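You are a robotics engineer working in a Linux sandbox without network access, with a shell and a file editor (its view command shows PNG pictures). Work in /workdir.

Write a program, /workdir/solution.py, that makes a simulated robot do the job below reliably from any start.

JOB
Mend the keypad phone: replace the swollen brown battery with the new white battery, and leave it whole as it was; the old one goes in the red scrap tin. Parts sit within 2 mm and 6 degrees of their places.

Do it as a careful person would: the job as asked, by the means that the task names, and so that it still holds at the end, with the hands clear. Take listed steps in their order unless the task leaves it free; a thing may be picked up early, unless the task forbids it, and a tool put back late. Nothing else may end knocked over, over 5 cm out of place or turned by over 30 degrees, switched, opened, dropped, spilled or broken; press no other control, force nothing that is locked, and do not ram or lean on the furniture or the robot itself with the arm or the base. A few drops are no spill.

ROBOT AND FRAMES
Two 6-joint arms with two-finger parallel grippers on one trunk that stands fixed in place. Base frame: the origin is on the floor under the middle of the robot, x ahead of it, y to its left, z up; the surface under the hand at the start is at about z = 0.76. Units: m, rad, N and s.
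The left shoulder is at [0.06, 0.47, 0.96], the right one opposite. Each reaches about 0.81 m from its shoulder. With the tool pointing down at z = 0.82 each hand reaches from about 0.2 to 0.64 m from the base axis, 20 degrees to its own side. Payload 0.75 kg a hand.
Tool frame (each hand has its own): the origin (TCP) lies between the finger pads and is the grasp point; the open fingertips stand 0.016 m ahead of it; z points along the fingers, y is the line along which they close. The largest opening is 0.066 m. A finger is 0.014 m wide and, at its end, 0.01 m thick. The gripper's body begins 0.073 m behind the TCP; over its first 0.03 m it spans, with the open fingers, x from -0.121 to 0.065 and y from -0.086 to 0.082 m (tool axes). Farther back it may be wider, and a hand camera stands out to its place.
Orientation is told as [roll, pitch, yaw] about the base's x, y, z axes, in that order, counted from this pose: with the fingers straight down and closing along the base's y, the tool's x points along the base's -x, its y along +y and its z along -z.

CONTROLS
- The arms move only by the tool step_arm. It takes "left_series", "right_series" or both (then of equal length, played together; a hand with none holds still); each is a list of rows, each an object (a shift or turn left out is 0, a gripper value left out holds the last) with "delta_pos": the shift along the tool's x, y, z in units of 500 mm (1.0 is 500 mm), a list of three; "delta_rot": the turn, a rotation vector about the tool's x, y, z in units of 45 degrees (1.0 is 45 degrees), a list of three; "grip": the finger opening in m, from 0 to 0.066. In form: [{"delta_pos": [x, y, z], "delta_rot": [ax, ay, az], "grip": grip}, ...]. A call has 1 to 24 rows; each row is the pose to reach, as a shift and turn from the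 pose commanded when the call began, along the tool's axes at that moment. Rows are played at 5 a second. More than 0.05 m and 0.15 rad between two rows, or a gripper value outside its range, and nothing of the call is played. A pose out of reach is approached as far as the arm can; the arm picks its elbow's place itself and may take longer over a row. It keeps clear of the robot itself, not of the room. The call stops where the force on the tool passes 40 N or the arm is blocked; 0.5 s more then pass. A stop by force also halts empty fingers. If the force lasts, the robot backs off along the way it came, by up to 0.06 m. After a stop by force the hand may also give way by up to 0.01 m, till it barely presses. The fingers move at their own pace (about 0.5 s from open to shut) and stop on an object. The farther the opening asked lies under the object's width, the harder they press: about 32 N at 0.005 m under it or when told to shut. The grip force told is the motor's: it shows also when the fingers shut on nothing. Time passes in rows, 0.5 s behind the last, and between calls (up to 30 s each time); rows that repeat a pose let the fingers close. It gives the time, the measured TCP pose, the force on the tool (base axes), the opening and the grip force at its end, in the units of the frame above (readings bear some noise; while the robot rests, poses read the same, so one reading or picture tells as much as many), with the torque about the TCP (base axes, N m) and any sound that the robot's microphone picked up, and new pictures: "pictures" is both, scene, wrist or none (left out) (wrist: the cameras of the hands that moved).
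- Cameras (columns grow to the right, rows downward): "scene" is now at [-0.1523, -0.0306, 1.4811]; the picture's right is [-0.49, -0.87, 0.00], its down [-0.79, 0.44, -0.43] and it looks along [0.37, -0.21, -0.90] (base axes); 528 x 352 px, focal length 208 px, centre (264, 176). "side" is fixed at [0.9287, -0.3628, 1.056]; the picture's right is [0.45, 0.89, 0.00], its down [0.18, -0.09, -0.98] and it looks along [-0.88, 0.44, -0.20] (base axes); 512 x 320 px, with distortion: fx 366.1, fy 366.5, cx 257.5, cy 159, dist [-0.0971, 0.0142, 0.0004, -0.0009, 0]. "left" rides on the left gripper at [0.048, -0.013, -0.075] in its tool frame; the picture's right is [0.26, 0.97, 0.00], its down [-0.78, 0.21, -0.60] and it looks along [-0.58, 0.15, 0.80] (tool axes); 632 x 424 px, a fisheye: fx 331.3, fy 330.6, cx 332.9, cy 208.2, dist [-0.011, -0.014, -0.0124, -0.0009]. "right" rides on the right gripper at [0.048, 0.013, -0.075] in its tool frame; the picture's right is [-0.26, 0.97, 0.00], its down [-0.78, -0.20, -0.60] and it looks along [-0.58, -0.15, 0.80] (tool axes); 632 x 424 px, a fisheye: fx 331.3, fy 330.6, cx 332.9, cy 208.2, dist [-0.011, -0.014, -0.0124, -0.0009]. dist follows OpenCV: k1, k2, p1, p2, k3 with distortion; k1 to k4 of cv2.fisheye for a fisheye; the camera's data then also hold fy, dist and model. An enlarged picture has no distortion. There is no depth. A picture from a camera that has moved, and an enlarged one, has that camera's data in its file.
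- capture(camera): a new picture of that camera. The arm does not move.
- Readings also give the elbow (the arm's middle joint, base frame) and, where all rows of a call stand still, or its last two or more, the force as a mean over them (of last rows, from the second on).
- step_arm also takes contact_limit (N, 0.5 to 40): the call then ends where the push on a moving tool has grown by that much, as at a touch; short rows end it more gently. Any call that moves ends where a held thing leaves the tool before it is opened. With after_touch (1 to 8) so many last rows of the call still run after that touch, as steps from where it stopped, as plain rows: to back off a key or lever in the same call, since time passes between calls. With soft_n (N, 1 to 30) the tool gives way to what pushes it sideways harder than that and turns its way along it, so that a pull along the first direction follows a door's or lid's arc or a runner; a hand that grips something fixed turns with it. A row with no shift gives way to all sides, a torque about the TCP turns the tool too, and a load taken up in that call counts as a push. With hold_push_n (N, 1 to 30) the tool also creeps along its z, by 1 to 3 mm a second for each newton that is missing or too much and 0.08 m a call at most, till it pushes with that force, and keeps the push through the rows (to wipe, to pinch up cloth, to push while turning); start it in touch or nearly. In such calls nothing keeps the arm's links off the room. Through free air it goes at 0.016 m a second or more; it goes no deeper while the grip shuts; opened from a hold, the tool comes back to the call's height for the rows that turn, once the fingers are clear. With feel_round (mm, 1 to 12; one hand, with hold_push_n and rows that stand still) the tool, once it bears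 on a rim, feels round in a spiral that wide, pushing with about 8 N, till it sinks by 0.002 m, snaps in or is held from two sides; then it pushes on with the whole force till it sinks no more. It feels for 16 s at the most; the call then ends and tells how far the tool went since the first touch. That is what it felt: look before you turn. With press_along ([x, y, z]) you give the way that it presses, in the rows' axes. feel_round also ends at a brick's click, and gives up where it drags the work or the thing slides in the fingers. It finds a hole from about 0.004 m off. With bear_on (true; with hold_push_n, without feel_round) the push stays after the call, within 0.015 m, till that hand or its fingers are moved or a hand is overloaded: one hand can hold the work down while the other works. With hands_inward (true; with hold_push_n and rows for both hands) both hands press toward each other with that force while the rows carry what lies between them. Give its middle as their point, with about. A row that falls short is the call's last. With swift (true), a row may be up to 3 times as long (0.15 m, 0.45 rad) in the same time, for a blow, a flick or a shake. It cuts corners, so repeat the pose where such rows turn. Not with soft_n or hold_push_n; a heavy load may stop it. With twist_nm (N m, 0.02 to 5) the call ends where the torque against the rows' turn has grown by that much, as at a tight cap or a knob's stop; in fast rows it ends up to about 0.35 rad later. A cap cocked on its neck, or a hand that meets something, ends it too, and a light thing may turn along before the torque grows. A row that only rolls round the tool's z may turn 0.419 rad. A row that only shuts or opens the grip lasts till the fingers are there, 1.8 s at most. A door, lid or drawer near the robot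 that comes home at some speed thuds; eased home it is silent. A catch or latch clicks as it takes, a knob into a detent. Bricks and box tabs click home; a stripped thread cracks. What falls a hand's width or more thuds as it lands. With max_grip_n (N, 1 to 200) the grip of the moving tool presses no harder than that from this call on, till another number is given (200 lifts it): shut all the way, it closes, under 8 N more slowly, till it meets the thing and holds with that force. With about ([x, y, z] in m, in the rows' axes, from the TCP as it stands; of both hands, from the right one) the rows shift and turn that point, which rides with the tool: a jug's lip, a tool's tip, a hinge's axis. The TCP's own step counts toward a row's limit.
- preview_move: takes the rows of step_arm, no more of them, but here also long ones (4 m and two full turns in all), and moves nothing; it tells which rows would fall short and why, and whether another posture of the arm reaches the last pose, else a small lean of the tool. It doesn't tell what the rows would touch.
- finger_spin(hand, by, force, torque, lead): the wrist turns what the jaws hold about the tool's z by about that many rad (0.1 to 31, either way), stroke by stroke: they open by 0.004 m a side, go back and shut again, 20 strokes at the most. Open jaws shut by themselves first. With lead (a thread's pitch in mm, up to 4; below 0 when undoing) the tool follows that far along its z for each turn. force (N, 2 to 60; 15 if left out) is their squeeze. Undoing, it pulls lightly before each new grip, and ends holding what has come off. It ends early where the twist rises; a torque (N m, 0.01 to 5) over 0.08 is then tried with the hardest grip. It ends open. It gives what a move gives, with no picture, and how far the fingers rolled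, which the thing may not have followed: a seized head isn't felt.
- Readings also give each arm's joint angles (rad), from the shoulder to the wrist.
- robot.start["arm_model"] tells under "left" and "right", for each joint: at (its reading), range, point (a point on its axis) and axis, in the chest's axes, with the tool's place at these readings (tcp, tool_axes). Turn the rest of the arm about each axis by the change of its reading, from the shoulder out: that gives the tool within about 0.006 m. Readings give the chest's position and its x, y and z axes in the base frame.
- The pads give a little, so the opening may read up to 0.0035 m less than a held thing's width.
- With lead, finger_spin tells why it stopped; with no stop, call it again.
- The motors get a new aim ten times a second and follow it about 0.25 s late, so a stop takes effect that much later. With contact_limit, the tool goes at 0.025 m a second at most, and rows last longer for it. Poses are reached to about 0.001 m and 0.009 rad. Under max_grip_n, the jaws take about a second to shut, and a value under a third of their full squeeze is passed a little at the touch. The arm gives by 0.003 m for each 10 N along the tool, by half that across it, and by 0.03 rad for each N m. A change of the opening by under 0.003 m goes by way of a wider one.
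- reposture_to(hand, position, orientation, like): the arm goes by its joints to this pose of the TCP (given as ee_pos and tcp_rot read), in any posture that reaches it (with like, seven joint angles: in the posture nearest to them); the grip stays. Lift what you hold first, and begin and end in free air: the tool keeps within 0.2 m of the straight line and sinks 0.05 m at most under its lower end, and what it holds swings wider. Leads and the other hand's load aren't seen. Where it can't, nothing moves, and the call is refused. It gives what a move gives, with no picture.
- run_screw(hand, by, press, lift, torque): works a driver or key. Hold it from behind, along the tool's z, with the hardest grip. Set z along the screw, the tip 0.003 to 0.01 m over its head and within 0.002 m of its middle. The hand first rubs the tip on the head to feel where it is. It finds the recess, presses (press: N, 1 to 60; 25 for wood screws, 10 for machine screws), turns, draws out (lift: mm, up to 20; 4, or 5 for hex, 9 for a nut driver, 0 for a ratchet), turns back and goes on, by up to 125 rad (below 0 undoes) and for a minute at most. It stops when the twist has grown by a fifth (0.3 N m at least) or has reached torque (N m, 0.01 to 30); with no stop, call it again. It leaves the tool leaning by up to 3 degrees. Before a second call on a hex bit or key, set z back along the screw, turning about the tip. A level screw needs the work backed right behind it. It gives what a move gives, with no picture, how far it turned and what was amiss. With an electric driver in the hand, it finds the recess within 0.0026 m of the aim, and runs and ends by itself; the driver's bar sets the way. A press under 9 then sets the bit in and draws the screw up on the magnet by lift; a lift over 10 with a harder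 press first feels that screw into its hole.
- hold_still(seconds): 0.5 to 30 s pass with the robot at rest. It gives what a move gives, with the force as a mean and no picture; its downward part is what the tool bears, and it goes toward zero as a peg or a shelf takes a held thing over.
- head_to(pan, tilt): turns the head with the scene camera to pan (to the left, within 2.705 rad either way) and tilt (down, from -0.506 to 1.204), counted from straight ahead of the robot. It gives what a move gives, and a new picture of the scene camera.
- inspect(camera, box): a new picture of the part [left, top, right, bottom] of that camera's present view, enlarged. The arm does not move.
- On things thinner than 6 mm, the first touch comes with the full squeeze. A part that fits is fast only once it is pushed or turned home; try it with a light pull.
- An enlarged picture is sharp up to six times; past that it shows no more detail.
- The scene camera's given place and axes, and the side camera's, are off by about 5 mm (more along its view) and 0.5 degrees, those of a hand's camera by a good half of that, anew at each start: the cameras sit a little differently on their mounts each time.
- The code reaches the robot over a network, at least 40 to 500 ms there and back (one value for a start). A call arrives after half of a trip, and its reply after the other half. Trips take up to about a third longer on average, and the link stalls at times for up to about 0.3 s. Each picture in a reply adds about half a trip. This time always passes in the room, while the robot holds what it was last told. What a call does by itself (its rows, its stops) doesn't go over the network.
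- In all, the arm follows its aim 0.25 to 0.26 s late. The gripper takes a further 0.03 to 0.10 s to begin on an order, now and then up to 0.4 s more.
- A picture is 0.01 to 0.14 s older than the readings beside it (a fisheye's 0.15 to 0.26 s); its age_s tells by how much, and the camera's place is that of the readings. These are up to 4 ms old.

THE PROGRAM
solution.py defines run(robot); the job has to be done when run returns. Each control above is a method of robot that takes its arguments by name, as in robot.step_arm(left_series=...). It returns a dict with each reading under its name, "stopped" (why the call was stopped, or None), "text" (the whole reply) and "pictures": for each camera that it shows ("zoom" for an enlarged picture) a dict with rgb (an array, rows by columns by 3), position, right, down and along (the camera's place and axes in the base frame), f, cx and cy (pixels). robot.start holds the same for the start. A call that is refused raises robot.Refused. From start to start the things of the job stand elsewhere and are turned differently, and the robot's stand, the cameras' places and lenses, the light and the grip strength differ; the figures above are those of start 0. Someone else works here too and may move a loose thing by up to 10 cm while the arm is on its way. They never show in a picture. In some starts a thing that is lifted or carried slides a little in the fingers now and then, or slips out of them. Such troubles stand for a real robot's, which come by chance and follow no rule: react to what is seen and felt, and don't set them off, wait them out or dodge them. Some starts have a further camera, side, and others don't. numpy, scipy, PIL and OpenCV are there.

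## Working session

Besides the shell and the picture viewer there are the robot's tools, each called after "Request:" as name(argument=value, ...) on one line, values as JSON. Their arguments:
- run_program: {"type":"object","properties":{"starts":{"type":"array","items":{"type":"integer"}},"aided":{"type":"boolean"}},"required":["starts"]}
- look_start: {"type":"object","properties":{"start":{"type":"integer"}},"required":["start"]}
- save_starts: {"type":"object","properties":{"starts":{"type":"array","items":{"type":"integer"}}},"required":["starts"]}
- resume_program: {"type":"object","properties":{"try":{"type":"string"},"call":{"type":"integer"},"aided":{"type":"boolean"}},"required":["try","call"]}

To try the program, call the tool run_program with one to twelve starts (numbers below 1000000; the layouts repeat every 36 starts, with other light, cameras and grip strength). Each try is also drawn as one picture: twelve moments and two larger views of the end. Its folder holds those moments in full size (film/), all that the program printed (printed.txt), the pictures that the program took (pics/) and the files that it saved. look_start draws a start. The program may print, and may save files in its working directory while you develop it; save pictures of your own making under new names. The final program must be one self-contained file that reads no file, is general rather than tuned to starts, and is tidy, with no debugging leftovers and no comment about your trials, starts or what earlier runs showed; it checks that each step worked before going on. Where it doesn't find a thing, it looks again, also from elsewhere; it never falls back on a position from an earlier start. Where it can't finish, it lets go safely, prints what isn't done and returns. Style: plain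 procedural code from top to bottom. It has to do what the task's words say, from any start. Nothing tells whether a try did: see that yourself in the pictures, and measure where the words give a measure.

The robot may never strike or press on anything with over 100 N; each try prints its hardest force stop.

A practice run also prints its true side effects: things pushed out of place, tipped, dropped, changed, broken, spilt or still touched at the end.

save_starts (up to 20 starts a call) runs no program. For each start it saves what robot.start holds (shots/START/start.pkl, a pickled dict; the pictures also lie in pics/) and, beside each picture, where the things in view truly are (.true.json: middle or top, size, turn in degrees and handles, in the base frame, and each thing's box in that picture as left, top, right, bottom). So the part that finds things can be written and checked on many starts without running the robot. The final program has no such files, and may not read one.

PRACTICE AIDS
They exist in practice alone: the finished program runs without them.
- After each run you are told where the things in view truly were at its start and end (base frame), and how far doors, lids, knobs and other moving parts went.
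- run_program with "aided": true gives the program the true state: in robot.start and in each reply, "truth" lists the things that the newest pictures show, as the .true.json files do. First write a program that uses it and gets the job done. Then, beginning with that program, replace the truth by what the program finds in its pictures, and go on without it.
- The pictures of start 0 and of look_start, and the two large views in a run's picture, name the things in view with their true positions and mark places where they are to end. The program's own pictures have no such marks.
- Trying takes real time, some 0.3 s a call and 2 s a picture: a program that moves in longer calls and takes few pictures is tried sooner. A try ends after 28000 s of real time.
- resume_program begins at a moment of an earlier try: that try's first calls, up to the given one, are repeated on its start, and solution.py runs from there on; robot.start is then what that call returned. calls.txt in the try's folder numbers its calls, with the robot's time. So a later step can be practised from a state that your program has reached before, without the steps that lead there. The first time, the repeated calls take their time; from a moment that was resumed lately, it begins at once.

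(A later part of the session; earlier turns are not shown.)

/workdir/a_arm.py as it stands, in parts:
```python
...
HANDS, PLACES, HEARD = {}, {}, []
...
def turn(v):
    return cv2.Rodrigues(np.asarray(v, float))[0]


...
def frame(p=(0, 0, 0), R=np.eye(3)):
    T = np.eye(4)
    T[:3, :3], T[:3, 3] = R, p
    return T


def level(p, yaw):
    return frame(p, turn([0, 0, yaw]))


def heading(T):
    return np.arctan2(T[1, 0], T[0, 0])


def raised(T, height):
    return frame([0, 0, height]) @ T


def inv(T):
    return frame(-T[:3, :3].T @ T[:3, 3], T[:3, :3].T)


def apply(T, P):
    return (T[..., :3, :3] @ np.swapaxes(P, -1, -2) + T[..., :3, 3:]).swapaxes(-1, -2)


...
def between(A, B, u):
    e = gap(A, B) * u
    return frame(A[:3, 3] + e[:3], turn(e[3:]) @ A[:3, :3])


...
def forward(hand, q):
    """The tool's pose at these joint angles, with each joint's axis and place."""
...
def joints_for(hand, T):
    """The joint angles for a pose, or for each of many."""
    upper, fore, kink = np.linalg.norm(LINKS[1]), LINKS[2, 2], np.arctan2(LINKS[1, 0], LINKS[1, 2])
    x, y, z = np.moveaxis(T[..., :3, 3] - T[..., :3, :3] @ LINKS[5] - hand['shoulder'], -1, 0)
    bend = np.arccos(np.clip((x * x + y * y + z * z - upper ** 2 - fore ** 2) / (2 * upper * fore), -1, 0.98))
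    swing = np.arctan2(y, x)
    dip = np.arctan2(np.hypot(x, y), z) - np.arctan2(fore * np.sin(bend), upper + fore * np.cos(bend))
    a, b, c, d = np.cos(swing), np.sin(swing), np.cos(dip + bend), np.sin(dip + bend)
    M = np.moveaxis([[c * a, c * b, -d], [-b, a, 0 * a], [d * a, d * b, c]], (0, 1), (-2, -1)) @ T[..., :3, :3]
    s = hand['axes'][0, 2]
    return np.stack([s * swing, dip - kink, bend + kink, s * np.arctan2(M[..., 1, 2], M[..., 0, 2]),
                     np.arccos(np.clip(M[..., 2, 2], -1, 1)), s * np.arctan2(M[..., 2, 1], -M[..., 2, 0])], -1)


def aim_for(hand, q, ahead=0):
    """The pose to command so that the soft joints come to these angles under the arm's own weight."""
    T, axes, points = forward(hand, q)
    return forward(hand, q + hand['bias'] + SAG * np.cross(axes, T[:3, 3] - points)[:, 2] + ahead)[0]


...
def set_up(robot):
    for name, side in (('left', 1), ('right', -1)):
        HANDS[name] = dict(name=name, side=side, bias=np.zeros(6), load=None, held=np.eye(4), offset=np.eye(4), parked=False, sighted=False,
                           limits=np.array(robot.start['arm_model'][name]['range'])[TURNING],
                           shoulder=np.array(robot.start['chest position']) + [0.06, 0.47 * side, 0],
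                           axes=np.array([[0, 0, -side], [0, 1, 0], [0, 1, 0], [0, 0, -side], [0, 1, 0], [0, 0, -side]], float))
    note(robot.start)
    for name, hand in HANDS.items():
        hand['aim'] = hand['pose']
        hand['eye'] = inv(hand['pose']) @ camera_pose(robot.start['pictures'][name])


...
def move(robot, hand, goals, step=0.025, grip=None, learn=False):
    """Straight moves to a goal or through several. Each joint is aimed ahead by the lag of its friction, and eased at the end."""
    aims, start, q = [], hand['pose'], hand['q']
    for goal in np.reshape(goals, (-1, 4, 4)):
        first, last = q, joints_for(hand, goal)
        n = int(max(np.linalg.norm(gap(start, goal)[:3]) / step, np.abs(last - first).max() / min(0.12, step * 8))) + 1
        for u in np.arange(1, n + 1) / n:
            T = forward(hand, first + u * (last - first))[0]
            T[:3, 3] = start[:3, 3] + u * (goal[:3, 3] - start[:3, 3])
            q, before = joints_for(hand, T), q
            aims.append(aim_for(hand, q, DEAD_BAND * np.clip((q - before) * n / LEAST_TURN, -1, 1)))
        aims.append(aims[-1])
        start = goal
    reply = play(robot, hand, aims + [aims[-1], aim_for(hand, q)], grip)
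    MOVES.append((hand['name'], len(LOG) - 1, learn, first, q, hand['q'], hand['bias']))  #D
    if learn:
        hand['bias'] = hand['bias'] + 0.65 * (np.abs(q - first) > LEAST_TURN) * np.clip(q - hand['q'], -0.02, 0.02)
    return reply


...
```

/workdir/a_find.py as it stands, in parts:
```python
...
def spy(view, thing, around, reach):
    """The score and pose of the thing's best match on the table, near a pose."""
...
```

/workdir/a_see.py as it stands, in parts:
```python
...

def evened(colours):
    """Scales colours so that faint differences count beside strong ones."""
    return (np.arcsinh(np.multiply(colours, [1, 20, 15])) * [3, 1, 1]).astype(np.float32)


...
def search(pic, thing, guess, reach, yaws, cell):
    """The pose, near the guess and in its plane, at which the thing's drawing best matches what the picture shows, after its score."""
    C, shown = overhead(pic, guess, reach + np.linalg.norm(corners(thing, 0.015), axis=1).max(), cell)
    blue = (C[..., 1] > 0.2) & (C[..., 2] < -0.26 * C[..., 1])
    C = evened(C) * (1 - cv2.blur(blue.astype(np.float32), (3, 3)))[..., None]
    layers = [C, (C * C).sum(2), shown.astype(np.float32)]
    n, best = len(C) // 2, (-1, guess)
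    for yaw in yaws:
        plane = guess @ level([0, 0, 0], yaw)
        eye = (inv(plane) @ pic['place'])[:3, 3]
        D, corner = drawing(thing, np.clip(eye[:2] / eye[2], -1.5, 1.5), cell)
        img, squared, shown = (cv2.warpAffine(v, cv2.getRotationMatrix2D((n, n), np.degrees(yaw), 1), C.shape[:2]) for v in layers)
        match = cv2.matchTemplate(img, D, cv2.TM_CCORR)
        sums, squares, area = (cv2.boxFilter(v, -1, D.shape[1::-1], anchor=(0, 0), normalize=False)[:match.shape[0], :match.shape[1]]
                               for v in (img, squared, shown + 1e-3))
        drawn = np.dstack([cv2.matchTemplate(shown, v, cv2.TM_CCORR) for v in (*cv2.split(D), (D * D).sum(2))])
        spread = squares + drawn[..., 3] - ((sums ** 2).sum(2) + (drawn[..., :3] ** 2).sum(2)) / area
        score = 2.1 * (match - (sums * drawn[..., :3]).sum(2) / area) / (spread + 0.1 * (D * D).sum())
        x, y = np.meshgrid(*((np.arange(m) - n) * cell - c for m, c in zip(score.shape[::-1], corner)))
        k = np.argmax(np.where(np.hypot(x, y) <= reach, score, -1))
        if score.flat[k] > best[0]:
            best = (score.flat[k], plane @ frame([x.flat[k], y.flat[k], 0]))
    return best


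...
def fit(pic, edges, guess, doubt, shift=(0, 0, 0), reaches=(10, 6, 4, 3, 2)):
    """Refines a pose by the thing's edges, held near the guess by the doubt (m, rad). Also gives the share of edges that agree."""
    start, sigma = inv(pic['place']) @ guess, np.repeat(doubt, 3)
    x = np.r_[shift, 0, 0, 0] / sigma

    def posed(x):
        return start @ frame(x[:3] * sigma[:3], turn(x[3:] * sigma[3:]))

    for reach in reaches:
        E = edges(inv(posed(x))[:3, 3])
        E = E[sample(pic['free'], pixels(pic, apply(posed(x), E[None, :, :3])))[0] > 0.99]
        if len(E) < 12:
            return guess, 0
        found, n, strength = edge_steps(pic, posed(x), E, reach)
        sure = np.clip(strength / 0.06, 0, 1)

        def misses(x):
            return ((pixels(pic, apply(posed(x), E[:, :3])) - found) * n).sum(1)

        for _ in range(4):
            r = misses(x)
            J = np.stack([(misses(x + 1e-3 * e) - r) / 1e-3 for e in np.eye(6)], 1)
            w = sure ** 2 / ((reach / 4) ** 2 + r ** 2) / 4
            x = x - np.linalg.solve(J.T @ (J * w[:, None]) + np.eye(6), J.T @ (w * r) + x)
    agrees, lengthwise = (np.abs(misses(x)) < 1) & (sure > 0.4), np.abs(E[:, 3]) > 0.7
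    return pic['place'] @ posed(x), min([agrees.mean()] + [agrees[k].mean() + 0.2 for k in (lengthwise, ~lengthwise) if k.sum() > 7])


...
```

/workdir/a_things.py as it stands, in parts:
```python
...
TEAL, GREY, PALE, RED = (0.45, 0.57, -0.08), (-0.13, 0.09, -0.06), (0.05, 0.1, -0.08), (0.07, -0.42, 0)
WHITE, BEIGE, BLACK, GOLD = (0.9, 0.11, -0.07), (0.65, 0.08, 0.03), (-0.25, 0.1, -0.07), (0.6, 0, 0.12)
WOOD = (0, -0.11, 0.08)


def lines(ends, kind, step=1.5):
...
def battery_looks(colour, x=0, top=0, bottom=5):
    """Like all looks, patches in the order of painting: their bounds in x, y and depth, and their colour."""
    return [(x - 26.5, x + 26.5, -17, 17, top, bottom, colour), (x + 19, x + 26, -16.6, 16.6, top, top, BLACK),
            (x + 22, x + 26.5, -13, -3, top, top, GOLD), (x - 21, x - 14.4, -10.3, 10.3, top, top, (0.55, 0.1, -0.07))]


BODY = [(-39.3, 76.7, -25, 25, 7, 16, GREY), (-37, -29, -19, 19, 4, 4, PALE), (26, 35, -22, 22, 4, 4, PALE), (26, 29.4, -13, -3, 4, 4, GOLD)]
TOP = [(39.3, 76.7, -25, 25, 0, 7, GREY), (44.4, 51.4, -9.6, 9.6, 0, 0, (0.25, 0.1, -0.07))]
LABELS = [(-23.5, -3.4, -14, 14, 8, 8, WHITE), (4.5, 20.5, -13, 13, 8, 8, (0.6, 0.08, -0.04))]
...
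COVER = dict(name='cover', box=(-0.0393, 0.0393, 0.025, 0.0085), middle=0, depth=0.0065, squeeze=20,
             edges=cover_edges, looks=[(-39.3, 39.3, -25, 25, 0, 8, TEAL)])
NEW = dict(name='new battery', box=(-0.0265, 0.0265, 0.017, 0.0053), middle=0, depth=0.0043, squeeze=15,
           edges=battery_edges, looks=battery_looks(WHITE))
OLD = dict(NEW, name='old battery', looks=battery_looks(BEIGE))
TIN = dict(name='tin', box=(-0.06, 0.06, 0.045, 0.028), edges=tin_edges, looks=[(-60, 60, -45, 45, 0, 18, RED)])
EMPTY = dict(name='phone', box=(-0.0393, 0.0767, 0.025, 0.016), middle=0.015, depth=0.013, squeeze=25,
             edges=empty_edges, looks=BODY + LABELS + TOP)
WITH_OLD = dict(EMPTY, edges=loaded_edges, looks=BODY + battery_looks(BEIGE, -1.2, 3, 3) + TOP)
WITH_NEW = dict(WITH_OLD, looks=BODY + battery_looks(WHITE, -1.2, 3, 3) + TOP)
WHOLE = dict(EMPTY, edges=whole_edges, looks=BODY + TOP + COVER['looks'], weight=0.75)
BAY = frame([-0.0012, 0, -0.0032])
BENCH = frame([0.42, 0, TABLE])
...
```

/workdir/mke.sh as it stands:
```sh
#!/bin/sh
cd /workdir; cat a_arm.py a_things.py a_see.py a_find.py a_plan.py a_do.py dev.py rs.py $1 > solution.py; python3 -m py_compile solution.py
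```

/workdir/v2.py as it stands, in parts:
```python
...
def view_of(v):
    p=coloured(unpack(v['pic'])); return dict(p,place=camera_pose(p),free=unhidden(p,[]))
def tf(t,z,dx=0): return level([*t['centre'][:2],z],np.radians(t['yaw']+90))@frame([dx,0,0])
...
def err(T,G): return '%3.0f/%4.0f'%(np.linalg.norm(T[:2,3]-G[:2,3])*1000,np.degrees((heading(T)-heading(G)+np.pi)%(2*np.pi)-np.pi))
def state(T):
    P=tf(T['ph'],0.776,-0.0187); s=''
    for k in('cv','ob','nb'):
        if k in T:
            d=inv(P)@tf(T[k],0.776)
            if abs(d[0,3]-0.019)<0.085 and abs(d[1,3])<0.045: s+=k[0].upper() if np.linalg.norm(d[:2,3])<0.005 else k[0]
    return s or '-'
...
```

View /workdir/pics/m.png

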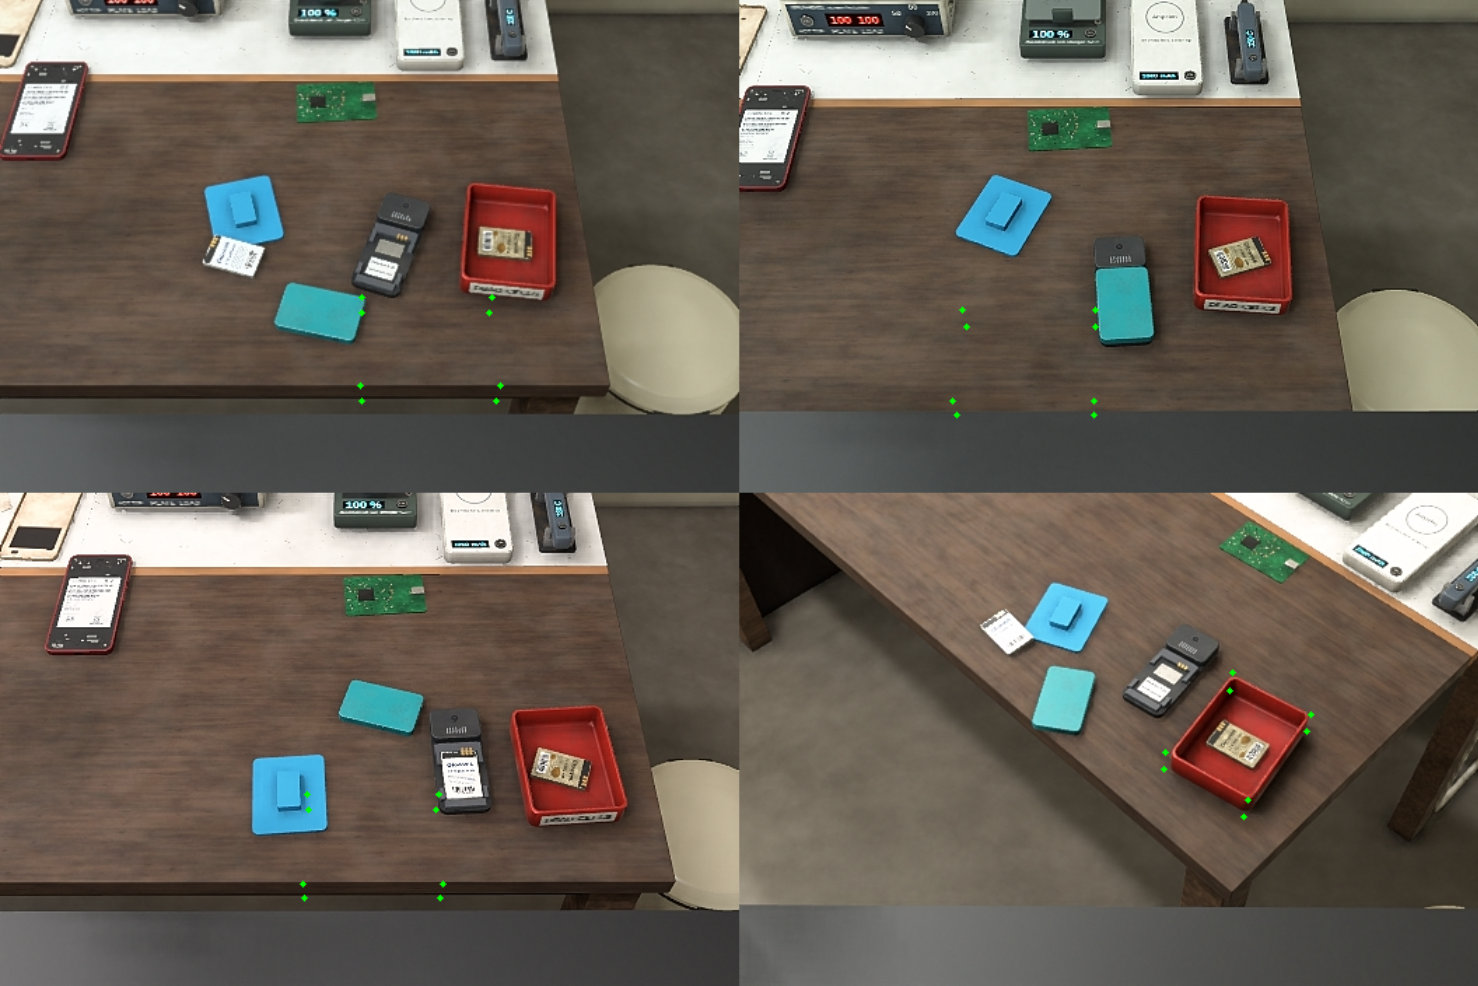

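```bash
cd /workdir && python3 - <<'E'
import re
def sub(f,a,b,n=1):
    s=open(f).read(); assert s.count(a)>=1,(f,a); open(f,'w').write(s.replace(a,b))
# ---- arm
sub('a_arm.py','''def level(p, yaw):
    return frame(p, turn([0, 0, yaw]))


def heading(T):
    return np.arctan2(T[1, 0], T[0, 0])
''','''def level(p, yaw):
    """A level pose, or one for each of many yaws."""
    T, c, s = np.zeros(np.shape(yaw) + (4, 4)) + np.eye(4), np.cos(yaw), np.sin(yaw)
    T[..., 0, 0], T[..., 0, 1], T[..., 1, 0], T[..., 1, 1], T[..., :3, 3] = c, -s, s, c, p
    return T


def heading(T):
    return np.arctan2(T[..., 1, 0], T[..., 0, 0])


def swing(A, B):
    """The shortest turn about the upright from one pose to another."""
    return (heading(B) - heading(A) + np.pi) % (2 * np.pi) - np.pi
''')
sub('a_arm.py','''    swing = np.arctan2(y, x)
''','''    way = np.arctan2(y, x)
''')
sub('a_arm.py','np.cos(swing), np.sin(swing)','np.cos(way), np.sin(way)')
sub('a_arm.py','s * swing, dip','s * way, dip')
sub('a_arm.py','''def aim_for(''','''def leeway(hand, q):
    """How far the joints are from their limits, and the elbow from being stretched."""
    return np.minimum(np.minimum(q - hand['limits'][:, 0], hand['limits'][:, 1] - q).min(-1), q[..., 2] - 0.42)


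def aim_for(''')
sub('a_arm.py','''        HANDS[name] = dict(name=name, side=side, bias=np.zeros(6), load=None, held=np.eye(4), offset=np.eye(4), parked=False, sighted=False,
''','''        HANDS[name] = dict(name=name, side=side, parked=False, sighted=False, bias=np.zeros(6), offset=np.eye(4),
                           load=None, hold=np.eye(4), held=np.eye(4), spot=None, failed=[],
''')
sub('a_arm.py','''        for u in np.arange(1, n + 1) / n:
            T = forward(hand, first + u * (last - first))[0]
            T[:3, 3] = start[:3, 3] + u * (goal[:3, 3] - start[:3, 3])
            q, before = joints_for(hand, T), q
''','''        way = np.array([between(start, goal, u) for u in np.linspace(0, 1, n + 1)])
        if not hand['load'] or np.abs(np.diff(joints_for(hand, way), axis=0)).max() > 0.6:
            way[:, :3, :3] = [forward(hand, angles)[0][:3, :3] for angles in np.linspace(first, last, n + 1)]
        for T in way[1:]:
            q, before = joints_for(hand, T), q
''')
# ---- things
sub('a_things.py',"WOOD = (0, -0.11, 0.08)\n","WOOD = (0, -0.11, 0.08)\nDULL, REDDISH, TEALISH, BLUISH, GREENISH = range(5)\n")
sub('a_things.py',"looks=[(-39.3, 39.3, -25, 25, 0, 8, TEAL)])","looks=[(-39.3, 39.3, -25, 25, 0, 8, TEAL)], hues=[TEALISH])")
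sub('a_things.py',"looks=battery_looks(WHITE))","looks=battery_looks(WHITE), hues=[DULL])")
sub('a_things.py',"0, 18, RED)])","0, 18, RED)], hues=[REDDISH])")
sub('a_things.py',"looks=BODY + LABELS + TOP)","looks=BODY + LABELS + TOP, hues=[DULL], weight=1.06)")
sub('a_things.py',"battery_looks(BEIGE, -1.2, 3, 3) + TOP)","battery_looks(BEIGE, -1.2, 3, 3) + TOP, weight=1)")
sub('a_things.py',"weight=0.75)","hues=[DULL, TEALISH], weight=0.78)")
open('a_things.py','a').write('''

def footprint(thing):
    x0, x1, y, _ = thing['box']
    return np.array([[a, b, 0] for a in np.linspace(x0, x1, 7) for b in np.linspace(-y, y, 4)])


def lies_on(phone, thing, T, margin=0):
    """Whether a thing at T reaches over a phone, or to within this margin of it."""
    x0, x1, y, _ = WHOLE['box']
    P = apply(inv(phone) @ T, footprint(thing))
    return np.any((P[:, 0] > x0 - margin) & (P[:, 0] < x1 + margin) & (np.abs(P[:, 1]) < y + margin))
''')
# ---- see
sub('a_see.py','''def evened(''','''def hues(C):
    green = C[..., 1] > 0.25
    return np.select([C[..., 1] < -0.11, green & (C[..., 2] < -0.26 * C[..., 1]), green & (C[..., 2] > 0.08), green],
                     [REDDISH, BLUISH, GREENISH, TEALISH], DULL)


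def evened(''')
sub('a_see.py','''    blue = (C[..., 1] > 0.2) & (C[..., 2] < -0.26 * C[..., 1])
    C = evened(C) * (1 - cv2.blur(blue.astype(np.float32), (3, 3)))[..., None]
''','''    C = evened(C) * cv2.blur(np.isin(hues(C), thing['hues']).astype(np.float32), (3, 3))[..., None]
''')
sub('a_see.py',"min([agrees.mean()] +","min([agrees.sum() / max(len(E), 60)] +")
E
cat > v3.py <<'E'
exec(open('v2.py').read().split("if __name__")[0])
seenk=set(); W=[]
for i,v in enumerate(V):
    k=(v['run'][4:],state(v['T']))
    if k not in seenk or i in(51,57,74): seenk.add(k); W.append((i,v))
for i,v in W[int(sys.argv[1])::2]:
    view=view_of(v); T=v['T']; P=tf(T['ph'],0.776,-0.0187)
    R=[spy(view,f,BENCH,0.28) for f in(WHOLE,EMPTY,WITH_OLD,WITH_NEW)]
    N=[spy(view,f,BENCH,0.28) for f in(TIN,COVER,NEW)]; N+=[spy(view,OLD,P,0.03),spy(view,OLD,N[0][1],0.04)]
    print('%3d %-12s %3d %-3s |'%(i,v['run'],v['call'],state(T)),' '.join('%.2f %s'%(s,err(X,P)) for s,X in R),'|',' '.join('%.2f %s'%(s,err(X,tf(T[k],0))[:3] if k in T else '  -') for (s,X),k in zip(N,('tin','cv','nb','ob','ob'))),flush=True)
E
export OMP_NUM_THREADS=1; time (python3 v3.py 0 > v2a.txt & python3 v3.py 1 > v2b.txt; wait); sort -n v2a.txt v2b.txt | sort -k4,4 -s | cut -c5-140
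```

```text
029_start18   77 -   | 0.68 151/  46 0.91   7/   1 0.74   6/   1 0.78   6/   1 | 0.59   6 0.94   6 0.89   6 0.52 134 0.80   7
032_start0    74 -   | 0.68 104/  67 0.92   6/  -2 0.76   4/   1 0.80   4/   1 | 0.57   7 0.95   5 0.88   8 0.56 161 0.78   8
032_start1   104 -   | 0.68 117/  28 0.93   7/  -2 0.77   6/  -2 0.81   6/  -2 | 0.61   8 0.95   5 0.90   6 0.56 247 0.75   8
032_start5    93 -   | 0.67  66/-157 0.93  13/  -1 0.73  14/  -1 0.76  13/  -1 | 0.73  14 0.95  14 0.91  16 0.54  62 0.25  53
032_start5   251 -   | 0.66  71/  22 0.93  14/   1 0.74  12/  -2 0.77  12/  -2 | 0.56  14 0.95  14 0.83  15 0.55 133 0.78  15
033_start12  139 -   | 0.67 114/ 154 0.94   8/   1 0.73   6/  -2 0.76   6/  -2 | 0.65   6 0.96   7 0.91   8 0.52 218 0.81   9
033_start13  109 -   | 0.68 206/ 165 0.90  13/   0 0.75  10/   3 0.78  10/   3 | 0.61  13 0.96  14 0.90  14 0.55 118 0.80  16
033_start13  131 -   | 0.68 168/ 102 0.86  14/   0 0.73  13/   0 0.76  12/   3 | 0.59  13 0.96  14 0.89  14 0.57 132 0.80  17
033_start3    82 -   | 0.67 108/  24 0.85   7/  -0 0.73   8/  -0 0.78   8/  -0 | 0.60   9 0.90   6 0.82   4 0.55 107 0.80   7
033_start4   103 -   | 0.67  96/ -86 0.89   7/   1 0.74   8/   1 0.78   8/   1 | 0.60   8 0.94   6 0.90   5 0.55 126 0.79   7
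033_start6   101 -   | 0.65  80/ -83 0.88  11/   1 0.72  11/   1 0.75  11/   1 | 0.63   8 0.95  11 0.88   9 0.54 126 0.79   7
024_start18    6 C   | 0.70   7/  -1 0.57 219/ -73 0.51 213/ -70 0.68 212/ -73 | 0.77   6 0.95   6 0.89   6 0.24   - 0.17   -
031_start0     8 C   | 0.73   6/  -1 0.56 110/-136 0.50 106/  50 0.70 116/-130 | 0.76   8 0.96  11 0.88   8 0.26   - 0.23   -
031_start1     8 C   | 0.73   6/  -1 0.56 276/ 173 0.49 276/ 176 0.70 276/ 173 | 0.77   7 0.95   5 0.90   6 0.25   - 0.29   -
031_start5     8 C   | 0.71  14/   0 0.55 223/ 156 0.46 222/ 147 0.63 222/ 141 | 0.74  14 0.95  18 0.91  16 0.22   - 0.24   -
033_start12    8 C   | 0.73   8/  -2 0.54  80/-146 0.51  81/-146 0.67  81/-149 | 0.83   6 0.94  14 0.92   8 0.27   - 0.13   -
033_start13    8 C   | 0.70  17/  -2 0.53 135/ 154 0.48 141/ 157 0.65 132/ -20 | 0.79  13 0.92  21 0.90  14 0.30   - 0.21   -
033_start2     8 C   | 0.72   7/   0 0.57 211/ 126 0.53 211/ 126 0.69 210/ 129 | 0.79   6 0.94  12 0.89  11 0.22   - 0.22   -
033_start3     8 C   | 0.68   7/  -1 0.52 186/  65 0.45 172/-100 0.61 172/-100 | 0.75   9 0.93   5 0.82   4 0.33   - 0.33   -
033_start4     8 C   | 0.70   9/  -1 0.52 171/  71 0.49 174/  71 0.67 174/  71 | 0.77   8 0.96   4 0.90   5 0.22   - 0.25   -
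033_start6     8 C   | 0.71  10/  -1 0.55 144/ 170 0.51 143/ 173 0.68 143/ 173 | 0.80   8 0.95   6 0.88   9 0.26   - 0.20   -
032_start0   154 CN  | 0.73   7/  -1 0.47 155/ -82 0.54 159/ -79 0.55 160/ -79 | 0.57   7 0.95  11 0.67 158 0.27 161 0.78   8
032_start1   219 CN  | 0.73   7/  -1 0.41 257/  53 0.48 252/  47 0.49 259/-127 | 0.61   8 0.95   6 0.64 255 0.21 249 0.75   8
032_start18  145 CN  | 0.70   7/  -1 0.45 117/ -85 0.52 119/ -79 0.53 119/ -79 | 0.60   6 0.95   7 0.69 123 0.25 133 0.79   6
033_start12  309 CN  | 0.73   9/  -1 0.52 151/ 155 0.59 156/ 152 0.60 156/ 152 | 0.65   6 0.94  15 0.69 149 0.25 145 0.81   9
033_start13  253 CN  | 0.70  16/   0 0.49 134/ 180 0.56 137/-177 0.57 137/-177 | 0.60  13 0.91  21 0.71 135 0.26 144 0.80  17
033_start4   271 CN  | 0.71  10/  -1 0.46  94/  80 0.53  91/  77 0.56  91/  77 | 0.61   8 0.95   4 0.68  98 0.23  89 0.79   7
033_start6   220 CN  | 0.71   9/   0 0.41  99/-144 0.53 101/-108 0.53  91/  69 | 0.63   8 0.95   7 0.68 102 0.27  90 0.79   7
029_start18  246 N   | 0.68 150/  46 0.77   6/   1 0.80   6/   1 0.89   6/   1 | 0.59   6 0.94   6 0.69   7 0.65 134 0.80   7
032_start0   107 N   | 0.68 102/  68 0.79   6/  -1 0.80   5/  -1 0.90   5/  -1 | 0.57   7 0.95   5 0.73  11 0.69 168 0.78   8
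032_start1   183 N   | 0.68 118/  29 0.81   6/  -1 0.79   6/  -1 0.90   6/  -1 | 0.61   8 0.95   5 0.75   6 0.69 242 0.75   8
033_start12  270 N   | 0.67 162/-119 0.79   8/   1 0.82   7/  -2 0.90   7/  -2 | 0.65   6 0.96   7 0.72  16 0.67 171 0.81   9
033_start13  193 N   | 0.68 190/  76 0.79  17/   1 0.80  16/   1 0.88  16/   1 | 0.60  13 0.96  14 0.71 136 0.64 168 0.80  17
033_start4   178 N   | 0.68 137/  71 0.76   9/  -1 0.79   9/  -1 0.89   9/  -1 | 0.60   8 0.94   6 0.70   3 0.66 105 0.79   7
033_start6   183 N   | 0.66 102/  69 0.75  10/   0 0.78   9/   0 0.87  10/   0 | 0.63   8 0.95  11 0.70   6 0.68  95 0.79   7
029_start18   46 O   | 0.68 151/  46 0.73   7/   1 0.85   7/   1 0.78   7/   1 | 0.76   6 0.94   6 0.89   6 0.54   7 0.17 149
031_start0   127 O   | 0.68 108/  71 0.76   6/  -1 0.86   6/  -1 0.80   6/  -1 | 0.76   8 0.95   6 0.88   8 0.56  12 0.23 187
031_start1    81 O   | 0.68 115/  28 0.77   6/   1 0.87   6/   1 0.81   6/   1 | 0.77   7 0.95   7 0.90   6 0.60   7 0.29 247
031_start5    82 O   | 0.67  65/-157 0.76  15/  -1 0.86  14/  -1 0.80  14/  -1 | 0.74  14 0.95  14 0.91  16 0.61  20 0.25 116
033_start12  109 O   | 0.67 115/ 153 0.74  10/  -0 0.87   8/  -0 0.81   8/  -0 | 0.83   6 0.96   7 0.91   8 0.61  22 0.13 246
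033_start13   74 O   | 0.68 205/ 165 0.72  14/   0 0.85  13/   0 0.79  13/   0 | 0.79  13 0.96  14 0.90  14 0.59  23 0.19 109
033_start3    47 O   | 0.67 112/  23 0.72   8/  -1 0.80   8/  -1 0.76   8/  -1 | 0.75   9 0.90   6 0.82   4 0.53  12 0.34 139
033_start4    74 O   | 0.67  97/ -86 0.73   9/   1 0.83   8/   1 0.77   8/  -2 | 0.77   8 0.94   6 0.90   5 0.56   4 0.28 102
033_start6    72 O   | 0.66  81/ -83 0.71   9/  -2 0.82  10/   1 0.76  10/   1 | 0.80   8 0.95  11 0.88   9 0.55   5 0.20 163
033_start12   78 cO  | 0.59  27/ -75 0.58   8/  -0 0.60   8/  -0 0.68  82/-105 | 0.83   6 0.93  19 0.91   8 0.37  33 0.13 245
033_start2    71 cO  | 0.64  50/ -83 0.60   8/  -2 0.73   8/  -2 0.70 259/ 139 | 0.79   5 0.92   9 0.89  11 0.57  12 0.23 118
032_start5   224 n   | 0.62  71/  22 0.88  13/  -2 0.71  12/  -2 0.73  12/  -2 | 0.56  14 0.94  14 0.85  16 0.54 140 0.78  15
real	3m52.440s
user	7m27.122s
sys	0m0.203s
```

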